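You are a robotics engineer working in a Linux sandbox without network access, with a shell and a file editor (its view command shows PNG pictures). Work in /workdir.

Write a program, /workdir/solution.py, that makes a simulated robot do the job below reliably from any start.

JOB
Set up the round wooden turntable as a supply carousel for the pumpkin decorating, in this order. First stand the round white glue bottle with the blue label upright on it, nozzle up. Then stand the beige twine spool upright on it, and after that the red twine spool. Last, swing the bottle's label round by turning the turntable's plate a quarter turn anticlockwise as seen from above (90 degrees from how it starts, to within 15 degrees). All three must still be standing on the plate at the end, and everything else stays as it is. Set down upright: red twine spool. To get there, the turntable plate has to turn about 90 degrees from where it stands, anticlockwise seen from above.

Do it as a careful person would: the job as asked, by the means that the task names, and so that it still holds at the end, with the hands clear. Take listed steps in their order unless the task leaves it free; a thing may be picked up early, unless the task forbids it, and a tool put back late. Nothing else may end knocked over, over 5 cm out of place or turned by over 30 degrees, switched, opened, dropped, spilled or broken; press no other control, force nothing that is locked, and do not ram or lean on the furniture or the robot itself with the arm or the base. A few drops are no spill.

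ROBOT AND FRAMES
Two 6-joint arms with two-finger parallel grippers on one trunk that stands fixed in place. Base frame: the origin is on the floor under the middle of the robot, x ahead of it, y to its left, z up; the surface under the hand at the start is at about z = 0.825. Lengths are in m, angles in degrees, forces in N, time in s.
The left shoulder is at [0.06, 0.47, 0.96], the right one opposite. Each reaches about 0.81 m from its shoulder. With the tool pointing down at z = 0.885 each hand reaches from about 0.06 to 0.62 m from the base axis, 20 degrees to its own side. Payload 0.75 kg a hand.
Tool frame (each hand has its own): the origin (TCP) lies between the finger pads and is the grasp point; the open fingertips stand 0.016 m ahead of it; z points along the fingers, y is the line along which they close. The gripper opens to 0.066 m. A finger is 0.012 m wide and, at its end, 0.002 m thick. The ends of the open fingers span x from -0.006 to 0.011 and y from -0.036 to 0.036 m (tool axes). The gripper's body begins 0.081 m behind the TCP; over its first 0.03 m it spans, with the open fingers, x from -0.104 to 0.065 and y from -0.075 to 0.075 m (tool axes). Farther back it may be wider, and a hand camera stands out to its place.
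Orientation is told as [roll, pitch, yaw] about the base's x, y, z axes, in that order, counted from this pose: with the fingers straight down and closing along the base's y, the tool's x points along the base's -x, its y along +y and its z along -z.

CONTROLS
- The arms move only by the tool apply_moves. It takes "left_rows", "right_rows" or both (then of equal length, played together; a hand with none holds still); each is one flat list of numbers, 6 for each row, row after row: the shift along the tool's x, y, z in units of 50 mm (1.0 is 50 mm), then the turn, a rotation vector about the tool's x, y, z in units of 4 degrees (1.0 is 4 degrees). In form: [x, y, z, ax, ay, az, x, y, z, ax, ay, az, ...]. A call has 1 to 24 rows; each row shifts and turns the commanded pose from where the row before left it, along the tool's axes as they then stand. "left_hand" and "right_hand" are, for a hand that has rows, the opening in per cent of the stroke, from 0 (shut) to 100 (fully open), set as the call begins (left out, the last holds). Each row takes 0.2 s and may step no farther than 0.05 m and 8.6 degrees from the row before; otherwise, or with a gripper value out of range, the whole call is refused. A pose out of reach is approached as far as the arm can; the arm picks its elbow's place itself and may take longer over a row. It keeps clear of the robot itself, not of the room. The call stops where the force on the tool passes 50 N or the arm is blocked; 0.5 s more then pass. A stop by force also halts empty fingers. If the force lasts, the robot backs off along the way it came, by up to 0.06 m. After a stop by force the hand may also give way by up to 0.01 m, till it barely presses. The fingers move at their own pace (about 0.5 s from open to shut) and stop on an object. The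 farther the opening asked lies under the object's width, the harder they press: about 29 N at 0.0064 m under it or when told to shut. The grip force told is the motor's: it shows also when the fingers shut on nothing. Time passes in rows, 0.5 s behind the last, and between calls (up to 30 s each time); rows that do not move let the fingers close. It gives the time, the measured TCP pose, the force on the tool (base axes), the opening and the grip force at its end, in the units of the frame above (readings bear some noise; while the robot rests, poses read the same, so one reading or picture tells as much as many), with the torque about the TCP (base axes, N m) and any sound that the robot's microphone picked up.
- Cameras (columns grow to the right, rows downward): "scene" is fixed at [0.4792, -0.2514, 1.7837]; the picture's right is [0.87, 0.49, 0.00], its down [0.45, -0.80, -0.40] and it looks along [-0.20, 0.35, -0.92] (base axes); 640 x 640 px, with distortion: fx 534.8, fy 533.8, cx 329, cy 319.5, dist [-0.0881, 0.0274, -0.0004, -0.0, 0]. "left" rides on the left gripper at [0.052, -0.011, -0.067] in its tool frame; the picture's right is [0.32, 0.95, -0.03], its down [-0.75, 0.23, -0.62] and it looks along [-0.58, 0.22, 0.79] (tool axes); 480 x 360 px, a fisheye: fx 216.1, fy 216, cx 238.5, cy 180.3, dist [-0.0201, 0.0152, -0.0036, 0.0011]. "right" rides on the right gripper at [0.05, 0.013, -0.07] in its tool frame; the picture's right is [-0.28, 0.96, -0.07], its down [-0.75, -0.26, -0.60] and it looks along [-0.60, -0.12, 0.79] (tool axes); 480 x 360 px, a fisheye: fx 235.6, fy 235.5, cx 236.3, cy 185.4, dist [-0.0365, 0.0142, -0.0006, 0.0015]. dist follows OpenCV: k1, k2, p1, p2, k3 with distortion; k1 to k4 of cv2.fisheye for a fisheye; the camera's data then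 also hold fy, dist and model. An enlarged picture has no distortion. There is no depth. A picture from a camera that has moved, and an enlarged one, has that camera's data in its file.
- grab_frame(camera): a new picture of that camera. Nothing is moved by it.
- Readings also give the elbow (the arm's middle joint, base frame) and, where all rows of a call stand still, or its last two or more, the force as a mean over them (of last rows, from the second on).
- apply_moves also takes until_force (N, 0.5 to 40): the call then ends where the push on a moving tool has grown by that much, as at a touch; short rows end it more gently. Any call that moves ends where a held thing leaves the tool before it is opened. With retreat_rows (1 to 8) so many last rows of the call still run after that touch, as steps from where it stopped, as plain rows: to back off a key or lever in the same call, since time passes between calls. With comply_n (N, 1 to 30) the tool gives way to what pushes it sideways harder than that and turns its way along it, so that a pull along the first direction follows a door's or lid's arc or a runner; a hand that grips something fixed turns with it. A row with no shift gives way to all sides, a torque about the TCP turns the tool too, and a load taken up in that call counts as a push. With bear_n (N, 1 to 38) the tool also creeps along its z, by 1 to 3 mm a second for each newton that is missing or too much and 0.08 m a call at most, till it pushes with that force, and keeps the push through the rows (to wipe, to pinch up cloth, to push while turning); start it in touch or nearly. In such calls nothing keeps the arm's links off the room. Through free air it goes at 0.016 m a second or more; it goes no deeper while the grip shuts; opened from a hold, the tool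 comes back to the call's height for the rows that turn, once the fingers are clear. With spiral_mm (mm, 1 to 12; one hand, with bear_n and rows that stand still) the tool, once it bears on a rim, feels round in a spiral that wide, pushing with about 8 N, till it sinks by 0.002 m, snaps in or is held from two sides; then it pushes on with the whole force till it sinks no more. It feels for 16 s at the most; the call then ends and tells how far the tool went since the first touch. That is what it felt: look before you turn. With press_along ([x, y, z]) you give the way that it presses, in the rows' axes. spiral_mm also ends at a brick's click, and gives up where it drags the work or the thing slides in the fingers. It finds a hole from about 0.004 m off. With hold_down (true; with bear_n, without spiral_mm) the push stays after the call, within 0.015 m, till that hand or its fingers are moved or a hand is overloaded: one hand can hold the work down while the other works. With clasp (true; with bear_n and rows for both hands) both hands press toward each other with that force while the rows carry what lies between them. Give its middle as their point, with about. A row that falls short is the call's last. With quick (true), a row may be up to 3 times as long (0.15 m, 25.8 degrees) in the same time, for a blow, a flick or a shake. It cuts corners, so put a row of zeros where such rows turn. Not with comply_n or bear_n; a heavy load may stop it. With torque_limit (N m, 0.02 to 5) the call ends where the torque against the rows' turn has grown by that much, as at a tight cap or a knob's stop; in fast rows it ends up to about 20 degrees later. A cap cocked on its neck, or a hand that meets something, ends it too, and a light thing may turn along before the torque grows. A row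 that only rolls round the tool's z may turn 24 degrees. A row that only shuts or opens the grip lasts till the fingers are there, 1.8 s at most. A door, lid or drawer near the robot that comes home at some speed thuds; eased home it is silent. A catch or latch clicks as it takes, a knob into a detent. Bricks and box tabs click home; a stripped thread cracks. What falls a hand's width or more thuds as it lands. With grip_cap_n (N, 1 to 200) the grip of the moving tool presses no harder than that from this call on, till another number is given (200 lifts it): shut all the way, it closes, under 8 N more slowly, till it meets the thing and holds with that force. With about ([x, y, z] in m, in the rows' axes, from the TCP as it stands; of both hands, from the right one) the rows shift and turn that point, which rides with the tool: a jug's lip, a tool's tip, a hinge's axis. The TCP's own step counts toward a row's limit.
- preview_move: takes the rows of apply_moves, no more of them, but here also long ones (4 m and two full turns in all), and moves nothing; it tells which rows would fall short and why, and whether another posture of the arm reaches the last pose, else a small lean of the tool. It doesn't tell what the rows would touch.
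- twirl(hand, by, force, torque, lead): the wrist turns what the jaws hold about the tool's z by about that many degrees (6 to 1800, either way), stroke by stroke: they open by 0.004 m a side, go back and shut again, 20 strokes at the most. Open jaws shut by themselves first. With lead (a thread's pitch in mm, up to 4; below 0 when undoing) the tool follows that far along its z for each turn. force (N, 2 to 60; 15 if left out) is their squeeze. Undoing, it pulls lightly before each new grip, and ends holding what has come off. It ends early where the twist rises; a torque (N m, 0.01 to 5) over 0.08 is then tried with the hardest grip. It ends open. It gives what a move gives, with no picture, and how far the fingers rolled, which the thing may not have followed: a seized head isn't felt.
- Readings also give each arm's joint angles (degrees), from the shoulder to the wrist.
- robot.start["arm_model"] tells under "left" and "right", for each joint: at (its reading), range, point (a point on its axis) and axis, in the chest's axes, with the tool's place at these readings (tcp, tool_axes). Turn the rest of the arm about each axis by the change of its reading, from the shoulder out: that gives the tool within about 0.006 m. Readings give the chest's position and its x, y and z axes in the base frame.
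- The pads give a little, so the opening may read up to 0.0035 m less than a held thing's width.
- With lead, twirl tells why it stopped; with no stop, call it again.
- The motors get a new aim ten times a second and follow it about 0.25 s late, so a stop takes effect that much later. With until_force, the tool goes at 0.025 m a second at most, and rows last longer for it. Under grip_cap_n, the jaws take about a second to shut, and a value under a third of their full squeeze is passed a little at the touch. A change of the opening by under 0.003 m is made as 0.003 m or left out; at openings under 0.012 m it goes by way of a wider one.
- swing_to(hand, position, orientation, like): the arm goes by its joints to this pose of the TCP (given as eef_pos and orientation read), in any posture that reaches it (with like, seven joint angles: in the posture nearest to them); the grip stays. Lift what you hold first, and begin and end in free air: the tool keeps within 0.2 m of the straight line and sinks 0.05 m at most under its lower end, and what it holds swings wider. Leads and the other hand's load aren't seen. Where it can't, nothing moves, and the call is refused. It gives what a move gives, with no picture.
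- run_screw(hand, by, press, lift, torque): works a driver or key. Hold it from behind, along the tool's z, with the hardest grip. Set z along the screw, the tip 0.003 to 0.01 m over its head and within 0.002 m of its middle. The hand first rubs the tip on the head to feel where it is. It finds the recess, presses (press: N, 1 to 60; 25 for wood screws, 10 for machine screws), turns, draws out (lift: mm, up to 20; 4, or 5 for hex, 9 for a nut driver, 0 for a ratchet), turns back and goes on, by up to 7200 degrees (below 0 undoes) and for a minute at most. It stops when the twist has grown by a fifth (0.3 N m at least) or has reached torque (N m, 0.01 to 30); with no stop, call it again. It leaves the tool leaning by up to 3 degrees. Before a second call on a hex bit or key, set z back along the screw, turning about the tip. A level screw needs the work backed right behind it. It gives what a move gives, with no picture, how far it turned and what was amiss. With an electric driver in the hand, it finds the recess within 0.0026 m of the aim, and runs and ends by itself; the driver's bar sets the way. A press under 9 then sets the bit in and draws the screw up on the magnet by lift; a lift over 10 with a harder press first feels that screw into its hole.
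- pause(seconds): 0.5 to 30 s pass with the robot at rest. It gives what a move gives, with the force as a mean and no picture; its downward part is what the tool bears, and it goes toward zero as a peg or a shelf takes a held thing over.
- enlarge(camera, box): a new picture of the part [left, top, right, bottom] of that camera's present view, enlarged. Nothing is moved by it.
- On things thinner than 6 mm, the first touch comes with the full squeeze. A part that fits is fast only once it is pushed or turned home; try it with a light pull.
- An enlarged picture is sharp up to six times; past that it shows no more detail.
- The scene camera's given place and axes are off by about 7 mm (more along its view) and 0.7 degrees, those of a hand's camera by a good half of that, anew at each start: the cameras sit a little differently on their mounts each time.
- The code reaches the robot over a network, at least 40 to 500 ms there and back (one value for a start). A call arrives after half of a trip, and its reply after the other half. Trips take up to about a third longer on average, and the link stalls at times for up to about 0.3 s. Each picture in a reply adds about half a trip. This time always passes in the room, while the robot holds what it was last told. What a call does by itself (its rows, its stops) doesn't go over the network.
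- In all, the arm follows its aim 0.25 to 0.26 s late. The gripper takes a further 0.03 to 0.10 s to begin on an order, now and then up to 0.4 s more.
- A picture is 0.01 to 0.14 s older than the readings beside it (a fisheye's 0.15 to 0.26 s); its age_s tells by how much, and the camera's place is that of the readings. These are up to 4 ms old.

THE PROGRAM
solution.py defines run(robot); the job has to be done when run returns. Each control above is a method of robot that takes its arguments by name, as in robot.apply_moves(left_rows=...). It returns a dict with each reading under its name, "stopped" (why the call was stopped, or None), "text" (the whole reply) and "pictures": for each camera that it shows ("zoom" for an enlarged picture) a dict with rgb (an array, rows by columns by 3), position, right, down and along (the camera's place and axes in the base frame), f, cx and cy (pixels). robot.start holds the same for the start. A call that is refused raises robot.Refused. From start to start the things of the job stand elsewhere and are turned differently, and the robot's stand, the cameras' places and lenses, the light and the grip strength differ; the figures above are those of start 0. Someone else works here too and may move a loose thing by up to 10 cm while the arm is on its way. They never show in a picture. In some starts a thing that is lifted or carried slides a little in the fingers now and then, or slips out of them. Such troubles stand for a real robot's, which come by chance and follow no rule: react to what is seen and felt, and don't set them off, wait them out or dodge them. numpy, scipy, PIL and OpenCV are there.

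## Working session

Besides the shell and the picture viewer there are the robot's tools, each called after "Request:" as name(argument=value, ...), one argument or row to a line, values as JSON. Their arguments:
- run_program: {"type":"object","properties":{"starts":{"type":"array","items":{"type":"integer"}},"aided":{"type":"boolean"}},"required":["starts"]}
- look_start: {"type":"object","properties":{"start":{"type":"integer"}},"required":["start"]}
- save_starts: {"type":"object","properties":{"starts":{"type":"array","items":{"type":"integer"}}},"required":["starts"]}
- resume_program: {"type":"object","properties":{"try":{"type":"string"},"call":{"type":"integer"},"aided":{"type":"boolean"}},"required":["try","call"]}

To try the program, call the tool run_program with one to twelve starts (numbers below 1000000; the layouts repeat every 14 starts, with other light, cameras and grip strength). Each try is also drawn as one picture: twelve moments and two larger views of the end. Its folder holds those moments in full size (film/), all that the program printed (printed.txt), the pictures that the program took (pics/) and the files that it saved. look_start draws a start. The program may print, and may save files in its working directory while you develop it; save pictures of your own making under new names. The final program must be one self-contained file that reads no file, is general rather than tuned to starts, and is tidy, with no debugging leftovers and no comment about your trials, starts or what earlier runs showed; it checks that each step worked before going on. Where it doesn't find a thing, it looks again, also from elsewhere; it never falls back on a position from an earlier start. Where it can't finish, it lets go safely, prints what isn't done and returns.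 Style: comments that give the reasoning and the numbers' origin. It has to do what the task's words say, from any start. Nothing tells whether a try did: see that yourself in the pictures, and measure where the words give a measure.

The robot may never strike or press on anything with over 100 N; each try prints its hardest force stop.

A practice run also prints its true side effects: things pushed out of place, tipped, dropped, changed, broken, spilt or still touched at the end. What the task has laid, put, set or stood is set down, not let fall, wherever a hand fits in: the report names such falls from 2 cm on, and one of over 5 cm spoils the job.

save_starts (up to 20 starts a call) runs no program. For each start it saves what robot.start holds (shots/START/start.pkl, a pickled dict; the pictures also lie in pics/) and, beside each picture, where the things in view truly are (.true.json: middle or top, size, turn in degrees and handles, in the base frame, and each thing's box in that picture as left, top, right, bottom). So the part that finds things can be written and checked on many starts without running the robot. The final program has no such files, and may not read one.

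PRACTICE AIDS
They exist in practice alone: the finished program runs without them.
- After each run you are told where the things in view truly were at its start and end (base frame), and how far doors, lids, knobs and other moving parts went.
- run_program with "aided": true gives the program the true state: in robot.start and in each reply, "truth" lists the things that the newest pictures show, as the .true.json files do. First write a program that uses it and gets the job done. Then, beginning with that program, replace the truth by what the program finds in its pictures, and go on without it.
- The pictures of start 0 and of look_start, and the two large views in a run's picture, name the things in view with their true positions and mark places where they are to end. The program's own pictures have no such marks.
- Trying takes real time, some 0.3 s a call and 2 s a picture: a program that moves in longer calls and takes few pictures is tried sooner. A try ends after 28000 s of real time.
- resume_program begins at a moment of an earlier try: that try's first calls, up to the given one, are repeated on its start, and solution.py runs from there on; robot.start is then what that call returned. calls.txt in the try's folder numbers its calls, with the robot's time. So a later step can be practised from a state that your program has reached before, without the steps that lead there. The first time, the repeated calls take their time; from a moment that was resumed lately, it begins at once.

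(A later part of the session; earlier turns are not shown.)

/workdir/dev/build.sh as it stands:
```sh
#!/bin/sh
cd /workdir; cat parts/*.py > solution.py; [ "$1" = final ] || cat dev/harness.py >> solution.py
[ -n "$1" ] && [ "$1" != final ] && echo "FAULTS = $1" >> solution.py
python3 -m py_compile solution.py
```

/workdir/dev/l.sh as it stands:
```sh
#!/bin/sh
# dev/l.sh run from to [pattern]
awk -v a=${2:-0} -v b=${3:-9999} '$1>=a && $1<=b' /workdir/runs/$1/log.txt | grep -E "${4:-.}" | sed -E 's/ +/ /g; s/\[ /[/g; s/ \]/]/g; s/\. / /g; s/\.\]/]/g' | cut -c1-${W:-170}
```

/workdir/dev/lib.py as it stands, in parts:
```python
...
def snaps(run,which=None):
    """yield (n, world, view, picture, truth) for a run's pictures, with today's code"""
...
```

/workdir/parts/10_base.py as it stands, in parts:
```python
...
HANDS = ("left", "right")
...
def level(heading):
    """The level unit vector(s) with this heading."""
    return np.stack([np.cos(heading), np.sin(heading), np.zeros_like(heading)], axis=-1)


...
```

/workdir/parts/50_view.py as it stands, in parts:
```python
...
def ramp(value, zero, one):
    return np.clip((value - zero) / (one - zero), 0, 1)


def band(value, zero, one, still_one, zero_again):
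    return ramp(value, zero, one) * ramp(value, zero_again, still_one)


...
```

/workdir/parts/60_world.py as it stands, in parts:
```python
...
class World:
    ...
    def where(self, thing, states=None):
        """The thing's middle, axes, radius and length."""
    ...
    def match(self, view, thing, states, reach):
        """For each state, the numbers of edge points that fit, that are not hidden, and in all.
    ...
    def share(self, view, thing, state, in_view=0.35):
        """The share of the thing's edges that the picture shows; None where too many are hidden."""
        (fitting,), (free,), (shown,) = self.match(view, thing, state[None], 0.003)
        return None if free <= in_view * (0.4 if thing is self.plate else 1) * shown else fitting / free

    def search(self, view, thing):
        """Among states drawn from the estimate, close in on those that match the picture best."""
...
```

Request:
run_program(
  starts=[300,301,302,303,304,305,306,307,308,309,310,311],
)

```text
start 300: the program ran to its end; ended at 293 s after 175 calls; force stops 0; side effects: none; picture: runs/025_start300/film.png
truly, at the start (base frame, m): craft glue bottle middle [0.474, 0.274, 0.75], turned -85.0 degrees; turntable top [0.418, 0.076, 0.764], turned 91.0 degrees; jute twine spool middle [0.359, -0.115, 0.771], turned 132.0 degrees; red twine spool middle [0.627, 0.255, 0.771], turned 14.0 degrees; turntable plate middle [0.418, 0.076, 0.756], turned to 0.0 degrees (shut 0.0, open 360.0); glue tip cap middle [0.541, 0.28, 0.75], turned -85.0 degrees; green senecio sprig middle [0.559, 0.351, 0.737], turned -79.0 degrees; houseleek rosette middle [0.631, -0.095, 0.745], turned -32.0 degrees; green senecio sprig middle [0.59, 0.413, 0.74],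 turned -85.0 degrees; watch chain sprig middle [0.594, 0.429, 0.746], turned -85.0 degrees; green senecio sprig middle [0.619, 0.405, 0.738], turned -85.0 degrees; watch chain sprig middle [0.566, 0.504, 0.734], turned -85.0 degrees; watch chain sprig middle [0.616, 0.485, 0.737], turned -85.0 degrees; green senecio sprig middle [0.634, 0.446, 0.743], turned -85.0 degrees; green senecio sprig middle [0.648, 0.414, 0.739], turned -85.0 degrees; green senecio sprig middle [0.671, 0.317, 0.737], turned -81.0 degrees
truly, at the end (base frame, m): craft glue bottle middle [0.423, 0.154, 0.835], turned -36.0 degrees; turntable top [0.418, 0.076, 0.764], turned 178.0 degrees; jute twine spool middle [0.485, 0.037, 0.807], turned -135.0 degrees; red twine spool middle [0.355, 0.042, 0.807], turned 81.0 degrees; turntable plate middle [0.418, 0.076, 0.756], turned to 87.6 degrees (shut 0.0, open 360.0); purple aeonium rosette middle [0.522, 0.711, 0.754], turned -85.0 degrees
truly, parts that move: turntable plate turns from 0 (shut) to 360 (open) degrees: 0 at the start, -1.7 to 87.8 on the way, 87.6 at the end
Setback: the beige spool has been moved.
Setback: the beige spool has been moved.
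Done: all three stand on the plate, which is turned by 88 degrees.

start 301: the program ran to its end; ended at 232 s after 134 calls; force stops 0; side effects: none; picture: runs/025_start301/film.png
truly, at the start (base frame, m): craft glue bottle middle [0.488, 0.261, 0.767], turned -88.0 degrees; turntable top [0.422, 0.073, 0.783], turned -88.0 degrees; jute twine spool middle [0.425, -0.119, 0.79], turned 149.0 degrees; red twine spool middle [0.647, 0.247, 0.79], turned 115.0 degrees; turntable plate middle [0.422, 0.073, 0.774], turned to 0.0 degrees (shut 0.0, open 360.0); glue tip cap middle [0.556, 0.263, 0.767], turned -88.0 degrees; houseleek rosette middle [0.608, -0.035, 0.762], turned -79.0 degrees; green senecio sprig middle [0.537, 0.432, 0.754], turned -109.0 degrees; green aeonium rosette middle [0.666, -0.212, 0.766], turned -72.0 degrees; green senecio sprig middle [0.614, 0.396, 0.756], turned -88.0 degrees; green senecio sprig middle [0.659, 0.318, 0.754], turned -64.0 degrees; watch chain sprig middle [0.62, 0.411, 0.763], turned -88.0 degrees; green senecio sprig middle [0.643, 0.385, 0.754], turned -88.0 degrees
truly, at the end (base frame, m): craft glue bottle middle [0.425, 0.154, 0.856], turned -35.0 degrees; turntable top [0.422, 0.073, 0.783], turned 1.0 degrees; jute twine spool middle [0.49, 0.035, 0.828], turned -133.0 degrees; red twine spool middle [0.354, 0.036, 0.828], turned 176.0 degrees; turntable plate middle [0.422, 0.073, 0.774], turned to 89.0 degrees (shut 0.0, open 360.0)
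truly, parts that move: turntable plate turns from 0 (shut) to 360 (open) degrees: 0 at the start, -3.4 to 89.7 on the way, 89 at the end
Done: all three stand on the plate, which is turned by 89 degrees.

start 302: the program ran to its end; ended at 185 s after 128 calls; force stops 0; side effects: none; picture: runs/025_start302/film.png
truly, at the start (base frame, m): craft glue bottle middle [0.481, 0.197, 0.833], turned -93.0 degrees; turntable top [0.419, -0.026, 0.847], turned 15.0 degrees; jute twine spool middle [0.344, -0.193, 0.857], turned -164.0 degrees; red twine spool middle [0.652, 0.161, 0.857], turned 134.0 degrees; turntable plate middle [0.419, -0.026, 0.838], turned to 0.0 degrees (shut 0.0, open 360.0); glue tip cap middle [0.555, 0.193, 0.833], turned -93.0 degrees; green senecio sprig middle [0.549, 0.333, 0.819], turned -123.0 degrees; houseleek rosette middle [0.604, -0.203, 0.828], turned -118.0 degrees; green senecio sprig middle [0.629, 0.33, 0.822], turned -93.0 degrees; watch chain sprig middle [0.637, 0.346, 0.829], turned -93.0 degrees; green senecio sprig middle [0.66, 0.316, 0.82], turned -93.0 degrees; green aeonium rosette middle [0.611, -0.282, 0.831], turned -52.0 degrees; green senecio sprig middle [0.684, 0.248, 0.819], turned -41.0 degrees; green senecio sprig middle [0.683, 0.359, 0.825], turned -93.0 degrees; watch chain sprig middle [0.617, 0.432, 0.816], turned -93.0 degrees; watch chain sprig middle [0.67, 0.404, 0.819], turned -93.0 degrees
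truly, at the end (base frame, m): craft glue bottle middle [0.424, 0.052, 0.925], turned -49.0 degrees; turntable top [0.419, -0.026, 0.847], turned 106.0 degrees; jute twine spool middle [0.487, -0.063, 0.895], turned -68.0 degrees; red twine spool middle [0.353, -0.068, 0.895], turned -162.0 degrees; turntable plate middle [0.419, -0.026, 0.838], turned to 90.9 degrees (shut 0.0, open 360.0)
truly, parts that move: turntable plate turns from 0 (shut) to 360 (open) degrees: 0 at the start, -4.1 to 91 on the way, 90.9 at the end
Done: all three stand on the plate, which is turned by 91 degrees.

start 303: the program ran to its end; ended at 246 s after 147 calls; force stops 0; side effects: none; picture: runs/025_start303/film.png
truly, at the start (base frame, m): craft glue bottle middle [0.488, 0.255, 0.768], turned -94.0 degrees; turntable top [0.353, 0.099, 0.785], turned -90.0 degrees; jute twine spool middle [0.324, -0.126, 0.791], turned -34.0 degrees; red twine spool middle [0.702, 0.202, 0.791], turned -2.0 degrees; turntable plate middle [0.353, 0.099, 0.776], turned to -0.0 degrees (shut 0.0, open 360.0); houseleek rosette middle [0.5, -0.102, 0.764], turned -92.0 degrees; green senecio sprig middle [0.574, 0.347, 0.755], turned -107.0 degrees; glue tip cap middle [0.555, 0.251, 0.768], turned -94.0 degrees; watch chain sprig middle [0.631, 0.389, 0.764], turned -93.0 degrees; watch chain sprig middle [0.583, 0.487, 0.752], turned -46.0 degrees; green senecio sprig middle [0.625, 0.374, 0.758], turned -94.0 degrees; green aeonium rosette middle [0.566, -0.21, 0.767], turned -136.0 degrees; green senecio sprig middle [0.652, 0.361, 0.756], turned -94.0 degrees; watch chain sprig middle [0.663, 0.442, 0.755], turned -93.0 degrees; green senecio sprig middle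 [0.674, 0.4, 0.761], turned -94.0 degrees; pink sedum tip middle [0.665, 0.458, 0.76], turned -94.0 degrees
truly, at the end (base frame, m): craft glue bottle middle [0.353, 0.186, 0.856], turned -48.0 degrees; turntable top [0.353, 0.099, 0.785], turned 0.0 degrees; jute twine spool middle [0.426, 0.064, 0.829], turned 68.0 degrees; red twine spool middle [0.29, 0.055, 0.829], turned 71.0 degrees; turntable plate middle [0.353, 0.099, 0.776], turned to 90.6 degrees (shut 0.0, open 360.0); glue tip cap middle [0.353, 0.186, 0.924], turned -48.0 degrees
truly, parts that move: turntable plate turns from 0 (shut) to 360 (open) degrees: -0 at the start, -6.2 to 91 on the way, 90.6 at the end
Done: all three stand on the plate, which is turned by 91 degrees.

start 304: the program ran to its end; ended at 221 s after 131 calls; force stops 0; side effects: none; picture: runs/025_start304/film.png
truly, at the start (base frame, m): craft glue bottle middle [0.51, 0.221, 0.832], turned -86.0 degrees; turntable top [0.401, 0.004, 0.852], turned -90.0 degrees; jute twine spool middle [0.497, -0.211, 0.858], turned -137.0 degrees; red twine spool middle [0.674, 0.216, 0.858], turned -75.0 degrees; turntable plate middle [0.401, 0.004, 0.842], turned to 0.0 degrees (shut 0.0, open 360.0); glue tip cap middle [0.583, 0.226, 0.832], turned -86.0 degrees; houseleek rosette middle [0.651, -0.138, 0.828], turned -96.0 degrees; green senecio sprig middle [0.563, 0.355, 0.819], turned -44.0 degrees; green aeonium rosette middle [0.691, -0.26, 0.831], turned -32.0 degrees; green senecio sprig middle [0.641, 0.37, 0.821], turned -86.0 degrees
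truly, at the end (base frame, m): craft glue bottle middle [0.403, 0.097, 0.93], turned -43.0 degrees; turntable top [0.401, 0.004, 0.852], turned 0.0 degrees; jute twine spool middle [0.477, -0.04, 0.901], turned -36.0 degrees; red twine spool middle [0.324, -0.043, 0.901], turned -22.0 degrees; turntable plate middle [0.401, 0.004, 0.842], turned to 89.6 degrees (shut 0.0, open 360.0); purple aeonium rosette middle [0.576, 0.7, 0.837], turned -86.0 degrees; watch chain sprig middle [0.592, 0.496, 0.816], turned -58.0 degrees
truly, parts that move: turntable plate turns from 0 (shut) to 360 (open) degrees: 0 at the start, -2.1 to 89.7 on the way, 89.6 at the end
Done: all three stand on the plate, which is turned by 90 degrees.

start 305: the program ran to its end; ended at 227 s after 149 calls; force stops 0; side effects: none; picture: runs/025_start305/film.png
truly, at the start (base frame, m): craft glue bottle middle [0.499, 0.244, 0.742], turned -96.0 degrees; turntable top [0.368, 0.06, 0.759], turned 82.0 degrees; jute twine spool middle [0.377, -0.142, 0.763], turned -101.0 degrees; red twine spool middle [0.668, 0.199, 0.763], turned -135.0 degrees; turntable plate middle [0.368, 0.06, 0.75], turned to 0.0 degrees (shut 0.0, open 360.0); houseleek rosette middle [0.49, -0.125, 0.738], turned -146.0 degrees; glue tip cap middle [0.565, 0.237, 0.742], turned -96.0 degrees; green senecio sprig middle [0.546, 0.325, 0.729], turned -59.0 degrees; green senecio sprig middle [0.638, 0.357, 0.732], turned -96.0 degrees; watch chain sprig middle [0.645, 0.372, 0.738], turned -96.0 degrees; green senecio sprig middle [0.665, 0.344, 0.73], turned -96.0 degrees; green senecio sprig middle [0.679, 0.286, 0.73], turned -116.0 degrees; green senecio sprig middle [0.687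, 0.381, 0.735], turned -96.0 degrees; watch chain sprig middle [0.677, 0.422, 0.729], turned -96.0 degrees; green senecio sprig middle [0.695, 0.347, 0.731], turned -96.0 degrees; watch chain sprig middle [0.631, 0.449, 0.727], turned -96.0 degrees
truly, at the end (base frame, m): craft glue bottle middle [0.366, 0.141, 0.83], turned -46.0 degrees; turntable top [0.368, 0.06, 0.759], turned 172.0 degrees; jute twine spool middle [0.437, 0.028, 0.802], turned 7.0 degrees; red twine spool middle [0.301, 0.018, 0.802], turned -76.0 degrees; turntable plate middle [0.368, 0.06, 0.75], turned to 90.8 degrees (shut 0.0, open 360.0)
truly, parts that move: turntable plate turns from 0 (shut) to 360 (open) degrees: 0 at the start, -5.2 to 91.3 on the way, 90.8 at the end
Done: all three stand on the plate, which is turned by 91 degrees.

start 306: the program ran to its end; ended at 209 s after 132 calls; force stops 0; side effects: none; picture: runs/025_start306/film.png
truly, at the start (base frame, m): craft glue bottle middle [0.474, 0.209, 0.859], turned -91.0 degrees; turntable top [0.394, -0.016, 0.879], turned -2.0 degrees; jute twine spool middle [0.375, -0.222, 0.884], turned 103.0 degrees; red twine spool middle [0.639, 0.201, 0.884], turned 97.0 degrees; turntable plate middle [0.394, -0.016, 0.869], turned to 0.0 degrees (shut 0.0, open 360.0); glue tip cap middle [0.551, 0.208, 0.859], turned -91.0 degrees; green senecio sprig middle [0.552, 0.317, 0.844], turned -119.0 degrees; houseleek rosette middle [0.566, -0.257, 0.854], turned -142.0 degrees; green senecio sprig middle [0.623, 0.353, 0.847], turned -91.0 degrees; watch chain sprig middle [0.63, 0.37, 0.854], turned -91.0 degrees; green senecio sprig middle [0.655, 0.339, 0.845], turned -91.0 degrees
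truly, at the end (base frame, m): craft glue bottle middle [0.396, 0.081, 0.96], turned -50.0 degrees; turntable top [0.395, -0.016, 0.879], turned 89.0 degrees; jute twine spool middle [0.478, -0.064, 0.929], turned 180.0 degrees; red twine spool middle [0.314, -0.06, 0.929], turned 148.0 degrees; turntable plate middle [0.395, -0.016, 0.869], turned to 90.9 degrees (shut 0.0, open 360.0); watch chain sprig middle [0.571, 0.459, 0.841], turned -144.0 degrees; bronze graptosedum sprig middle [0.659, 0.591, 0.858], turned -91.0 degrees
truly, parts that move: turntable plate turns from 0 (shut) to 360 (open) degrees: 0 at the start, -0.7 to 90.9 on the way, 90.9 at the end
Done: all three stand on the plate, which is turned by 91 degrees.

start 307: the program ran to its end; ended at 203 s after 134 calls; force stops 0; side effects: none; picture: runs/025_start307/film.png
truly, at the start (base frame, m): craft glue bottle middle [0.147, 0.982, 0.785], turned -5.0 degrees; turntable top [0.348, 0.888, 0.801], turned -91.0 degrees; jute twine spool middle [0.509, 0.799, 0.804], turned -109.0 degrees; red twine spool middle [0.19, 1.115, 0.804], turned 154.0 degrees; turntable plate middle [0.348, 0.888, 0.792], turned to 0.0 degrees (shut 0.0, open 360.0); glue tip cap middle [0.154, 1.052, 0.785], turned -5.0 degrees; green senecio sprig middle [0.034, 1.089, 0.772], turned -5.0 degrees; green senecio sprig middle [0.119, 1.144, 0.772], turned -37.0 degrees; green senecio sprig middle [0.027, 1.127, 0.774], turned -5.0 degrees; watch chain sprig middle [-0.044, 1.078, 0.769], turned -40.0 degrees; watch chain sprig middle [0.012, 1.134, 0.78], turned -5.0 degrees; green senecio sprig middle [0.042, 1.155, 0.772], turned -5.0 degrees
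truly, at the end (base frame, m): craft glue bottle middle [0.282, 0.932, 0.875], turned 49.0 degrees; turntable top [0.348, 0.888, 0.801], turned -3.0 degrees; jute twine spool middle [0.419, 0.925, 0.843], turned 36.0 degrees; red twine spool middle [0.343, 0.806, 0.843], turned -135.0 degrees; turntable plate middle [0.348, 0.888, 0.792], turned to 88.3 degrees (shut 0.0, open 360.0); light switch rocker middle [0.291, -0.965, 1.163], turned to 7.0 degrees (shut -7.0, open 7.0)
truly, parts that move: turntable plate turns from 0 (shut) to 360 (open) degrees: 0 at the start, -1.6 to 88.9 on the way, 88.3 at the end; light switch rocker turns from -7 (shut) to 7 (open) degrees: 7 at the start, 7 to 7 on the way, 7 at the end
Done: all three stand on the plate, which is turned by 88 degrees.

start 308: the program ran to its end; ended at 211 s after 131 calls; force stops 0; side effects: none; picture: runs/025_start308/film.png
truly, at the start (base frame, m): craft glue bottle middle [0.457, 0.268, 0.849], turned -89.0 degrees; turntable top [0.359, 0.067, 0.868], turned 19.0 degrees; jute twine spool middle [0.331, -0.136, 0.872], turned -45.0 degrees; red twine spool middle [0.644, 0.245, 0.872], turned 83.0 degrees; turntable plate middle [0.359, 0.067, 0.858], turned to 0.0 degrees (shut 0.0, open 360.0); glue tip cap middle [0.532, 0.27, 0.849], turned -89.0 degrees; green senecio sprig middle [0.509, 0.426, 0.835], turned -85.0 degrees; green senecio sprig middle [0.598, 0.416, 0.838], turned -89.0 degrees; watch chain sprig middle [0.604, 0.433, 0.845], turned -88.0 degrees; green senecio sprig middle [0.63, 0.404, 0.836], turned -89.0 degrees; green senecio sprig middle [0.647, 0.346, 0.835], turned -74.0 degrees; houseleek rosette middle [0.544, -0.114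, 0.845], turned -95.0 degrees; watch chain sprig middle [0.519, 0.548, 0.832], turned -120.0 degrees; green senecio sprig middle [0.65, 0.449, 0.842], turned -89.0 degrees; watch chain sprig middle [0.633, 0.494, 0.835], turned -88.0 degrees; green senecio sprig middle [0.664, 0.412, 0.837], turned -89.0 degrees
truly, at the end (base frame, m): craft glue bottle middle [0.361, 0.16, 0.948], turned -51.0 degrees; turntable top [0.359, 0.067, 0.868], turned 107.0 degrees; jute twine spool middle [0.435, 0.024, 0.915], turned 45.0 degrees; red twine spool middle [0.283, 0.024, 0.915], turned 140.0 degrees; turntable plate middle [0.359, 0.067, 0.858], turned to 88.0 degrees (shut 0.0, open 360.0); watch chain sprig middle [0.519, 0.548, 0.832], turned -120.0 degrees; green senecio sprig middle [0.509, 0.426, 0.835], turned -85.0 degrees; glue tip cap middle [0.361, 0.16, 1.024], turned -51.0 degrees; watch chain sprig middle [0.604, 0.433, 0.845], turned -88.0 degrees; green senecio sprig middle [0.598, 0.416, 0.838], turned -89.0 degrees; finger jade sprig middle [0.642, 0.575, 0.837], turned -89.0 degrees; watch chain sprig middle [0.633, 0.494, 0.835], turned -88.0 degrees; pink sedum tip middle [0.635, 0.512, 0.84], turned -89.0 degrees
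truly, parts that move: turntable plate turns from 0 (shut) to 360 (open) degrees: 0 at the start, -4.3 to 88 on the way, 88 at the end
Done: all three stand on the plate, which is turned by 88 degrees.

start 309: the program ran to its end; ended at 220 s after 131 calls; force stops 0; side effects: none; picture: runs/025_start309/film.png
truly, at the start (base frame, m): craft glue bottle middle [0.449, 0.307, 0.842], turned -90.0 degrees; turntable top [0.401, 0.093, 0.861], turned -69.0 degrees; jute twine spool middle [0.373, -0.143, 0.867], turned -32.0 degrees; red twine spool middle [0.647, 0.286, 0.867], turned 46.0 degrees; turntable plate middle [0.401, 0.093, 0.851], turned to 0.0 degrees (shut 0.0, open 360.0); glue tip cap middle [0.523, 0.307, 0.842], turned -90.0 degrees; green senecio sprig middle [0.544, 0.414, 0.828], turned -113.0 degrees; green senecio sprig middle [0.59, 0.45, 0.83], turned -90.0 degrees; houseleek rosette middle [0.546, -0.14, 0.837], turned -70.0 degrees; watch chain sprig middle [0.596, 0.467, 0.837], turned -89.0 degrees; green senecio sprig middle [0.622, 0.438, 0.828], turned -89.0 degrees; green senecio sprig middle [0.647, 0.378, 0.828], turned -97.0 degrees; green senecio sprig middle [0.642, 0.482, 0.834], turned -89.0 degrees; green senecio sprig middle [0.655, 0.445, 0.83], turned -89.0 degrees; watch chain sprig middle [0.527, 0.571, 0.825], turned -79.0 degrees; watch chain sprig middle [0.626, 0.527, 0.828], turned -89.0 degrees
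truly, at the end (base frame, m): craft glue bottle middle [0.395, 0.186, 0.94], turned -32.0 degrees; turntable top [0.401, 0.093, 0.861], turned 22.0 degrees; jute twine spool middle [0.477, 0.048, 0.911], turned 73.0 degrees; red twine spool middle [0.327, 0.044, 0.911], turned 115.0 degrees; turntable plate middle [0.401, 0.093, 0.851], turned to 91.4 degrees (shut 0.0, open 360.0); watch chain sprig middle [0.527, 0.571, 0.825], turned -79.0 degrees; glue tip cap middle [0.395, 0.186, 1.015], turned -32.0 degrees; green senecio sprig middle [0.544, 0.414, 0.828], turned -113.0 degrees; watch chain sprig middle [0.596, 0.467, 0.837], turned -89.0 degrees; purple aeonium rosette middle [0.544, 0.787, 0.847], turned -90.0 degrees; green senecio sprig middle [0.59, 0.45, 0.83], turned -90.0 degrees; bronze graptosedum sprig middle [0.62, 0.684, 0.841], turned -90.0 degrees; watch chain sprig middle [0.626, 0.527, 0.828], turned -89.0 degrees; pink sedum tip middle [0.628, 0.545, 0.833], turned -90.0 degrees; finger jade sprig middle [0.636, 0.607, 0.829], turned -89.0 degrees
truly, parts that move: turntable plate turns from 0 (shut) to 360 (open) degrees: 0 at the start, -3.4 to 91.9 on the way, 91.4 at the end
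Done: all three stand on the plate, which is turned by 92 degrees.

start 310: the program ran to its end; ended at 240 s after 154 calls; force stops 0; side effects: none; picture: runs/025_start310/film.png
truly, at the start (base frame, m): craft glue bottle middle [0.532, 0.131, 0.829], turned -95.0 degrees; turntable top [0.455, -0.071, 0.844], turned 167.0 degrees; jute twine spool middle [0.402, -0.248, 0.854], turned -45.0 degrees; red twine spool middle [0.667, 0.157, 0.854], turned 102.0 degrees; turntable plate middle [0.455, -0.071, 0.835], turned to -0.0 degrees (shut 0.0, open 360.0); lime sedum tip middle [0.671, 0.63, 0.818], turned -95.0 degrees; purple aeonium rosette middle [0.672, 0.594, 0.834], turned -95.0 degrees; long graptosedum sprig middle [0.719, 0.684, 0.825], turned -95.0 degrees; houseleek rosette middle [0.641, -0.269, 0.825], turned -71.0 degrees
truly, at the end (base frame, m): craft glue bottle middle [0.457, 0.006, 0.922], turned -43.0 degrees; turntable top [0.455, -0.071, 0.844], turned -100.0 degrees; jute twine spool middle [0.391, -0.118, 0.892], turned 64.0 degrees; red twine spool middle [0.52, -0.121, 0.892], turned -172.0 degrees; turntable plate middle [0.455, -0.071, 0.835], turned to 93.1 degrees (shut 0.0, open 360.0)
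truly, parts that move: turntable plate turns from 0 (shut) to 360 (open) degrees: -0 at the start, -5.5 to 93.1 on the way, 93.1 at the end
Done: all three stand on the plate, which is turned by 93 degrees.

start 311: the program ran to its end; ended at 188 s after 132 calls; force stops 0; side effects: none; picture: runs/025_start311/film.png
truly, at the start (base frame, m): craft glue bottle middle [0.472, 0.311, 0.822], turned -87.0 degrees; turntable top [0.374, 0.095, 0.839], turned -108.0 degrees; jute twine spool middle [0.457, -0.144, 0.847], turned 94.0 degrees; red twine spool middle [0.631, 0.273, 0.847], turned 40.0 degrees; turntable plate middle [0.374, 0.095, 0.83], turned to -0.0 degrees (shut 0.0, open 360.0); glue tip cap middle [0.546, 0.315, 0.822], turned -87.0 degrees; green senecio sprig middle [0.542, 0.412, 0.809], turned -74.0 degrees; houseleek rosette middle [0.565, -0.139, 0.818], turned -81.0 degrees; green senecio sprig middle [0.605, 0.459, 0.811], turned -87.0 degrees; green senecio sprig middle [0.655, 0.391, 0.809], turned -86.0 degrees; watch chain sprig middle [0.611, 0.475, 0.818], turned -87.0 degrees; green senecio sprig middle [0.637, 0.448, 0.809], turned -87.0 degrees; watch chain sprig middle [0.532, 0.559, 0.805], turned -124.0 degrees; green senecio sprig middle [0.67, 0.457, 0.811], turned -87.0 degrees; green senecio sprig middle [0.656, 0.493, 0.815], turned -87.0 degrees; watch chain sprig middle [0.638, 0.536, 0.809], turned -87.0 degrees
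truly, at the end (base frame, m): craft glue bottle middle [0.371, 0.176, 0.917], turned -47.0 degrees; turntable top [0.374, 0.095, 0.839], turned -17.0 degrees; jute twine spool middle [0.449, 0.055, 0.887], turned -151.0 degrees; red twine spool middle [0.305, 0.053, 0.887], turned 100.0 degrees; turntable plate middle [0.374, 0.095, 0.83], turned to 90.4 degrees (shut 0.0, open 360.0); watch chain sprig middle [0.532, 0.559, 0.805], turned -124.0 degrees; glue tip cap middle [0.371, 0.176, 0.991], turned -47.0 degrees; green senecio sprig middle [0.542, 0.412, 0.809], turned -74.0 degrees; watch chain sprig middle [0.611, 0.475, 0.818], turned -87.0 degrees
truly, parts that move: turntable plate turns from 0 (shut) to 360 (open) degrees: -0 at the start, -3 to 90.9 on the way, 90.4 at the end
Done: all three stand on the plate, which is turned by 90 degrees.
```

View /workdir/runs/025_start300/film.png

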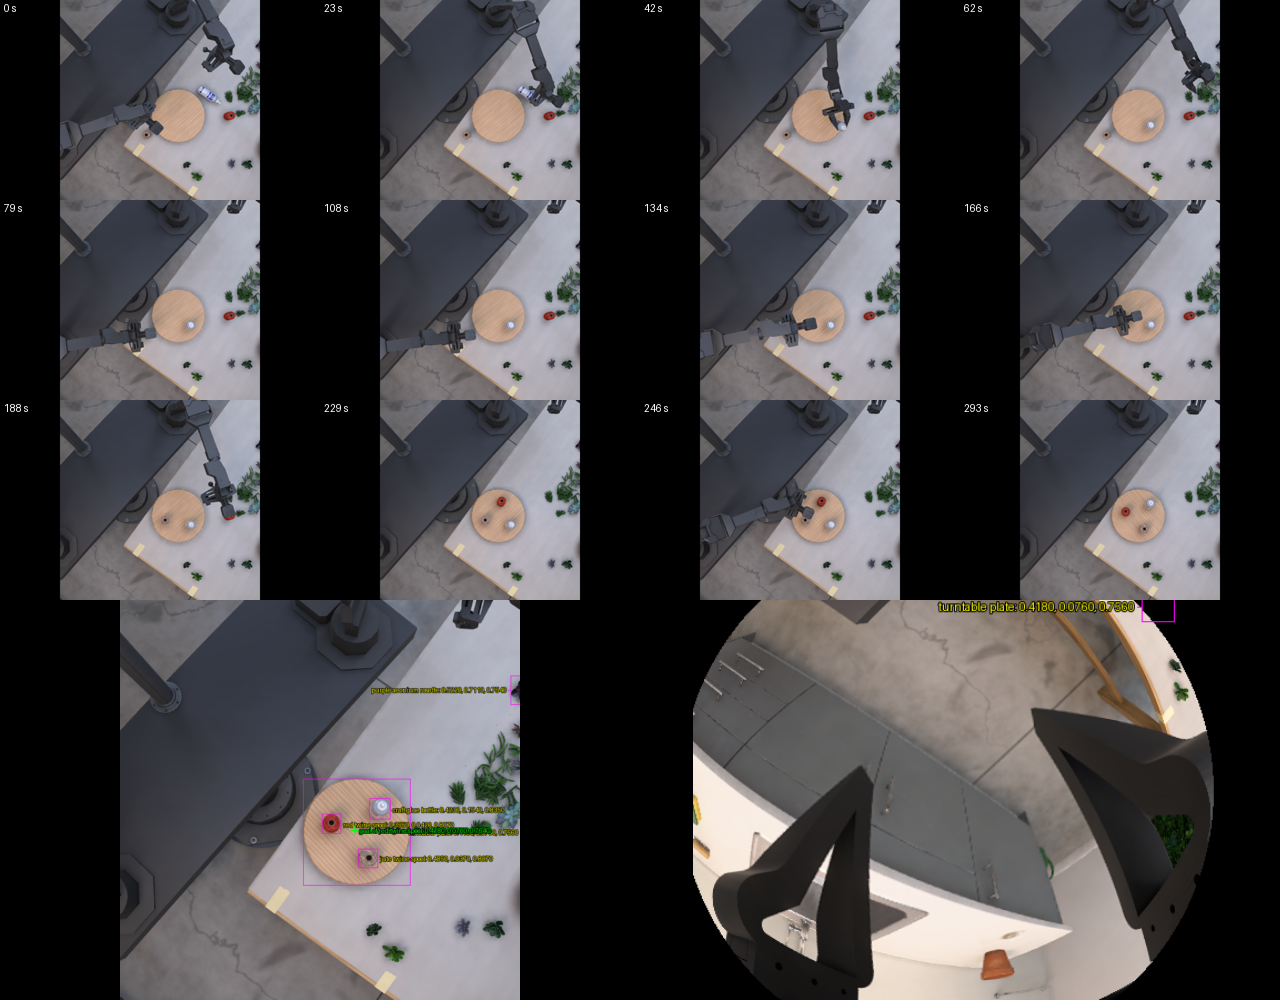

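```bash
cd /workdir && ls runs/025_start300/pics/*.png | xargs -n1 basename | sed 's/.png//' | tr '\n' ' '
```

```text
000_left 000_right 000_scene 006_scene 010_left 014_left 017_left 021_left 026_left 030_scene 032_left 042_left 050_zoom 054_right 058_right 061_right 065_right 070_zoom 074_right 078_right 082_right 086_right 091_zoom 095_right 099_right 102_right 105_right 110_right 112_scene 114_right 123_right 128_zoom 129_scene 132_left 136_left 139_left 142_left 146_left 150_left 152_scene 154_left 163_left 168_zoom 169_scene 172_right 175_scene 177_scene 179_right 199_zoom 200_scene 203_left 
```

```bash
cd /workdir && python3 - <<'E'
import cv2,numpy as np
d='runs/025_start300/pics/'
a=[cv2.resize(cv2.imread(d+n+'.png'),(360,360)) for n in ('050_zoom','070_zoom','091_zoom')]
b=[cv2.resize(cv2.imread(d+n+'.png'),(360,270)) for n in ('065_right','086_right','105_right')]
cv2.imwrite('v/show.png',np.vstack([np.hstack(a),np.hstack(b)]))
E
```

```text
(no output)
```

View /workdir/v/show.png

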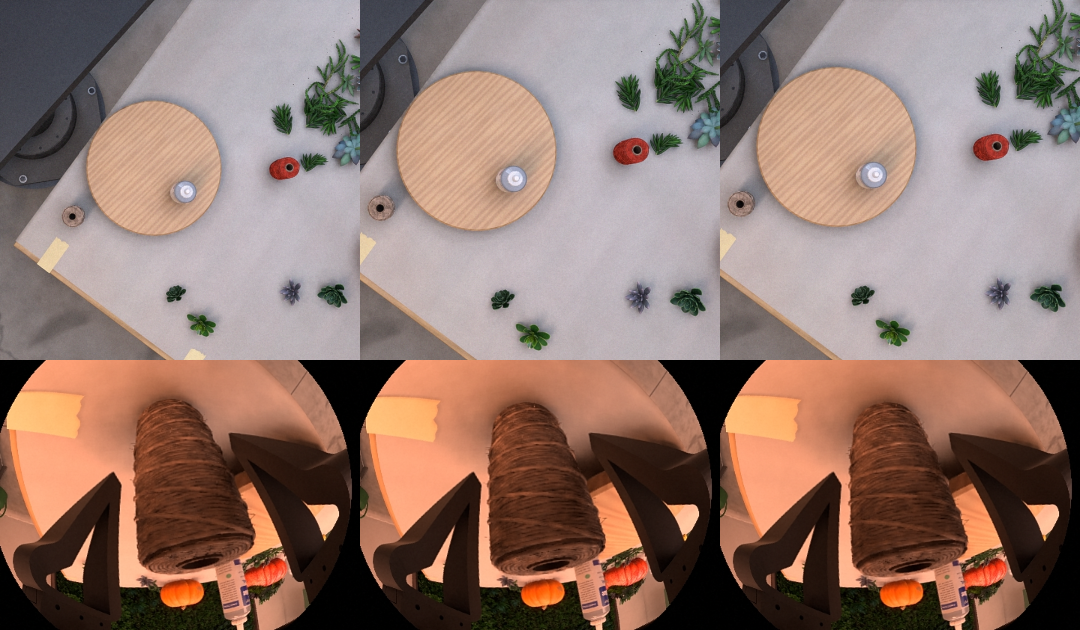

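```bash
cd /workdir && cp solution.py dev/final_v6.py && dev/build.sh
```

```text
(no output)
```

Request:
run_program(
  starts=[300],
  aided=true,
)

```text
start 300: the program ran to its end; ended at 274 s after 165 calls; force stops 0; side effects: none; picture: runs/026_start300/film.png
truly, at the start (base frame, m): craft glue bottle middle [0.474, 0.274, 0.75], turned -85.0 degrees; turntable top [0.418, 0.076, 0.764], turned 91.0 degrees; jute twine spool middle [0.359, -0.115, 0.771], turned 132.0 degrees; red twine spool middle [0.627, 0.255, 0.771], turned 14.0 degrees; turntable plate middle [0.418, 0.076, 0.756], turned to 0.0 degrees (shut 0.0, open 360.0); glue tip cap middle [0.541, 0.28, 0.75], turned -85.0 degrees; green senecio sprig middle [0.559, 0.351, 0.737], turned -79.0 degrees; houseleek rosette middle [0.631, -0.095, 0.745], turned -32.0 degrees; green senecio sprig middle [0.59, 0.413, 0.74], turned -85.0 degrees; watch chain sprig middle [0.594, 0.429, 0.746], turned -85.0 degrees; green senecio sprig middle [0.619, 0.405, 0.738], turned -85.0 degrees; watch chain sprig middle [0.566, 0.504, 0.734], turned -85.0 degrees; watch chain sprig middle [0.616, 0.485, 0.737], turned -85.0 degrees; green senecio sprig middle [0.634, 0.446, 0.743], turned -85.0 degrees; green senecio sprig middle [0.648, 0.414, 0.739], turned -85.0 degrees; green senecio sprig middle [0.671, 0.317, 0.737], turned -81.0 degrees
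truly, at the end (base frame, m): craft glue bottle middle [0.416, 0.155, 0.835], turned -34.0 degrees; turntable top [0.418, 0.076, 0.764], turned -179.0 degrees; jute twine spool middle [0.485, 0.042, 0.807], turned -131.0 degrees; red twine spool middle [0.356, 0.04, 0.807], turned 83.0 degrees; turntable plate middle [0.418, 0.076, 0.756], turned to 90.0 degrees (shut 0.0, open 360.0); purple aeonium rosette middle [0.522, 0.711, 0.754], turned -85.0 degrees
truly, parts that move: turntable plate turns from 0 (shut) to 360 (open) degrees: 0 at the start, -1.9 to 90.8 on the way, 90 at the end
Done: all three stand on the plate, which is turned by 90 degrees.
```

```bash
cd /workdir && dev/l.sh 026_start300 38 75 | grep -E "update|find|SETB|follow" | sed 's/tur:te\[[^]]*\]//; s/glu:pe\[[^]]*\]//; s/red:te\[[^]]*\]//' | cut -c1-130; cat dev/maps.py
```

```text
 39 66.3 update scene [1.00 0.88 0.90 1.00]   bei:te[-5.6 -2.4 1.8]  
 42 73.3 update right [0.93 0.76 0.71 0.94]   bei:te[-5.8 -3 -0.2]  
 42 73.3 find right False [0.93 0.76 0.71 0.94] bei:te[-5.8 -3 -0.2] 
 45 80.3 update right [0.99 0.92 0.75 -]   bei:te[-6.3 -3 1.4] 
 45 80.3 find right False [0.99 0.92 0.75 -] bei:te[-6.3 -3 1.4] 
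 48 84.5 update right [0.97 0.90 0.81 -]   bei:te[-4.2 -1 2.2] 
 51 87.8 update right [0.64 0.87 0.51 -]  bei:te[-4.6 -1.1 2.3] 
 51 87.8 find right False [0.64 0.87 0.51 -] bei:te[-4.6 -1.1 2.3] 
 55 94.2 follow_slide 0.73->0.73 bei:re[-5.3 -1.9 2.8] tilt0.6/0 in[1.7 -0 6 0 -164.7] w0.0416 
 55 94.2 update right [1.00 0.91 0.73 -]   
 57 97.8 update scene [1.00 0.97 - 1.00]    
 59 99.7 follow_slide 0.84->0.84 bei:re[-4 -1.6 1.9] tilt0.7/1 in[1.7 0 6 0 -164.7] w0.0416 
 59 99.7 update right [1.00 - 0.84 -]  
 67 107.2 follow_slide 0.52->0.52 bei:re[-5.1 -1.5 2.1] tilt0.5/0 in[1.7 0 6 0 -164.7] w0.0416 
 67 107.2 update right [1.00 - 0.51 -]  
 71 116.3 update scene [1.00 0.85 0.36 1.00]    
 71 116.3 find scene False [1.00 0.85 0.36 1.00] bei:pe[-8.3 -3.3 2.2] 
 72 116.3 update scene [1.00 0.91 0.42 1.00]    
 72 116.3 find scene False [1.00 0.91 0.42 1.00] bei:pe[-8.3 -3.3 2.2] 
 75 126.1 update left [1.00 0.81 0.92 1.00]   bei:pe[-6.7 -2.9 2.3]  
import sys,pickle
sys.path.insert(0,'/workdir')
from solution import *
rows=[]
for a in sys.argv[2:]:
    r,ns=a.split(':');start,tape=pickle.load(open(f'/workdir/runs/{r}/tape.pkl','rb'))
    for n in ns.split(','):
        p=list(tape[int(n)-1][2]['pictures'].values())[0];v=View(p)
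        print(a,(p['rgb'].reshape(-1,3).mean(0)/v.image.reshape(-1,3).mean(0)).round())
        im=[np.clip(v.image*200,0,255)]+[np.dstack([v.maps[k]*255]*3) for k in sys.argv[1].split(',')]
        rows.append(np.vstack([cv2.resize(x.astype(np.uint8),(320,240),interpolation=cv2.INTER_AREA) for x in im]))
cv2.imwrite('/workdir/v/show.png',np.hstack(rows)[...,::-1])
```

```bash
cd /workdir && python3 dev/maps.py beige 026_start300:42,51,67,71
```

```text
026_start300:42,51,67,71 [237. 173. 140.]
026_start300:42,51,67,71 [236. 164. 133.]
026_start300:42,51,67,71 [232. 164. 134.]
026_start300:42,51,67,71 [189. 181. 188.]
```

View /workdir/v/show.png

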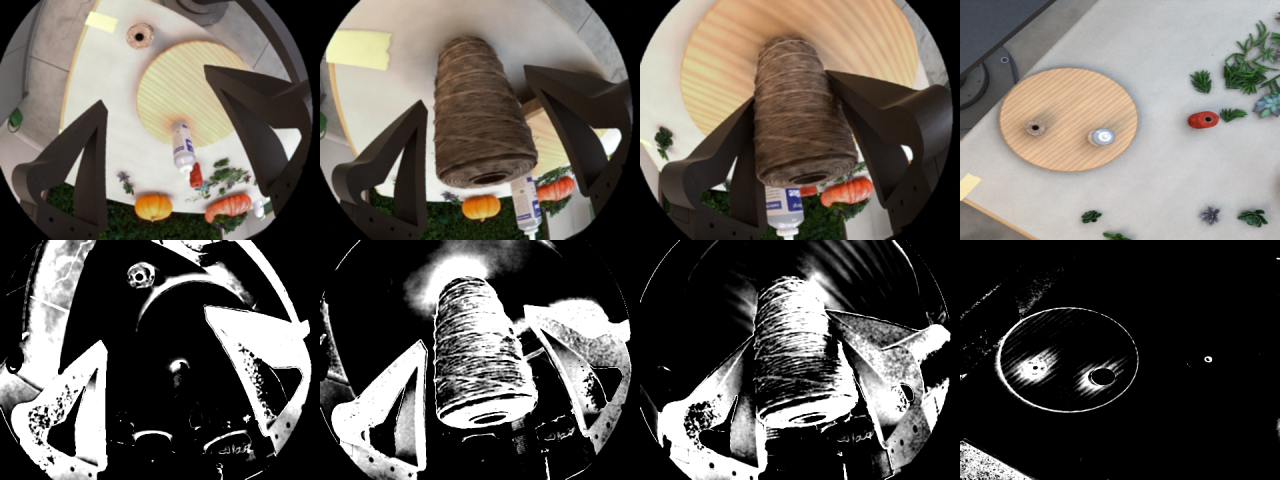

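```bash
cd /workdir && cat > dev/t24.py <<'E'
"""beige share at the logged (true) states, and at states shifted by 2 cm, for variants of the band"""
import re
exec(open('/workdir/dev/lib.py').read())
from multiprocessing import Pool
cv2.setNumThreads(1)
def variants(v):
    red, green, blue = cv2.split(cv2.GaussianBlur(v.image, (0, 0), 0.7)); warm=v.maps['warm']
    hue = (green - blue) / np.maximum(red - blue, 0.01); tint = 0.05 * ramp(green, 0.88, 0.75)
    for extra in (0, .08*ramp(green,.55,.35), .14*ramp(green,.6,.25), .08*ramp(green,.7,.5)):
        yield np.float32(band(hue, 0.12, 0.22, 0.52, 0.64) * band(warm, 0.03, 0.06, 0.17 + tint+extra, 0.24 + tint+extra)* band(green, 0.07, 0.14, 0.74, 0.87))
def one(d):
    o=[]; rng=np.random.default_rng(1)
    for n,w,v,pic,T in snaps(os.path.basename(d)):
        t=w.things[1]
        if not t.support or w.share(v,t,w.mean) is None: continue
        st=np.tile(w.mean,(41,1)); a=rng.uniform(0,6.3,40); sl=w.slots[t,'pose']
        st[1:,sl[[0,2] if t.support in HANDS else [0,1]]]+=level(a)[:,:2]*rng.uniform(.025,.1,(40,1))
        r=[]
        for m in variants(v):
            v.maps['beige']=m; f,fr,sh=w.match(v,t,st,.003); s=np.where(fr>.5*sh,f/(fr+1e-9),0); r.append((f[0]/fr[0],s[1:].max()))
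        o.append((os.path.basename(d),n,v.camera=='scene',r))
    return o
R=sum(Pool(2).map(one,[d for d in sorted(glob.glob('/workdir/runs/0[12]*')) if glob.glob(d+'/snaps.pkl') and not re.search('/0(15|19|21)',d)],1),[])
for sc in (0,1):
    A=np.array([r[3] for r in R if r[2]==sc])
    for i in range(A.shape[1]): print('scene' if sc else 'hand',len(A),i,'true %.3f'%A[:,i,0].mean(),[int((A[:,i,0]<x).sum()) for x in (.75,.6,.5)],'false %.3f'%A[:,i,1].mean(),[int((A[:,i,1]>x).sum()) for x in (.4,.5,.62)])
for r in R:
    if '300' in r[0] and r[1] in (42,51,67,71): print(r[1],[round(float(x[0]),2) for x in r[3]])
E
time python3 dev/t24.py
```

```text
hand 664 0 true 0.901 [52, 21, 10] false 0.318 [170, 68, 7]
hand 664 1 true 0.908 [45, 15, 8] false 0.321 [180, 70, 10]
hand 664 2 true 0.908 [43, 15, 8] false 0.321 [181, 70, 10]
hand 664 3 true 0.908 [44, 15, 8] false 0.322 [182, 70, 10]
scene 522 0 true 0.813 [151, 60, 35] false 0.187 [5, 0, 0]
scene 522 1 true 0.813 [151, 60, 35] false 0.187 [5, 0, 0]
scene 522 2 true 0.813 [151, 60, 35] false 0.187 [5, 0, 0]
scene 522 3 true 0.813 [151, 61, 35] false 0.187 [5, 0, 0]
42 [0.71, 0.71, 0.71, 0.71]
51 [0.51, 0.76, 0.8, 0.78]
67 [0.51, 0.71, 0.77, 0.77]
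71 [0.36, 0.36, 0.36, 0.35]
real	1m13.206s
user	2m18.033s
sys	0m3.559s
```

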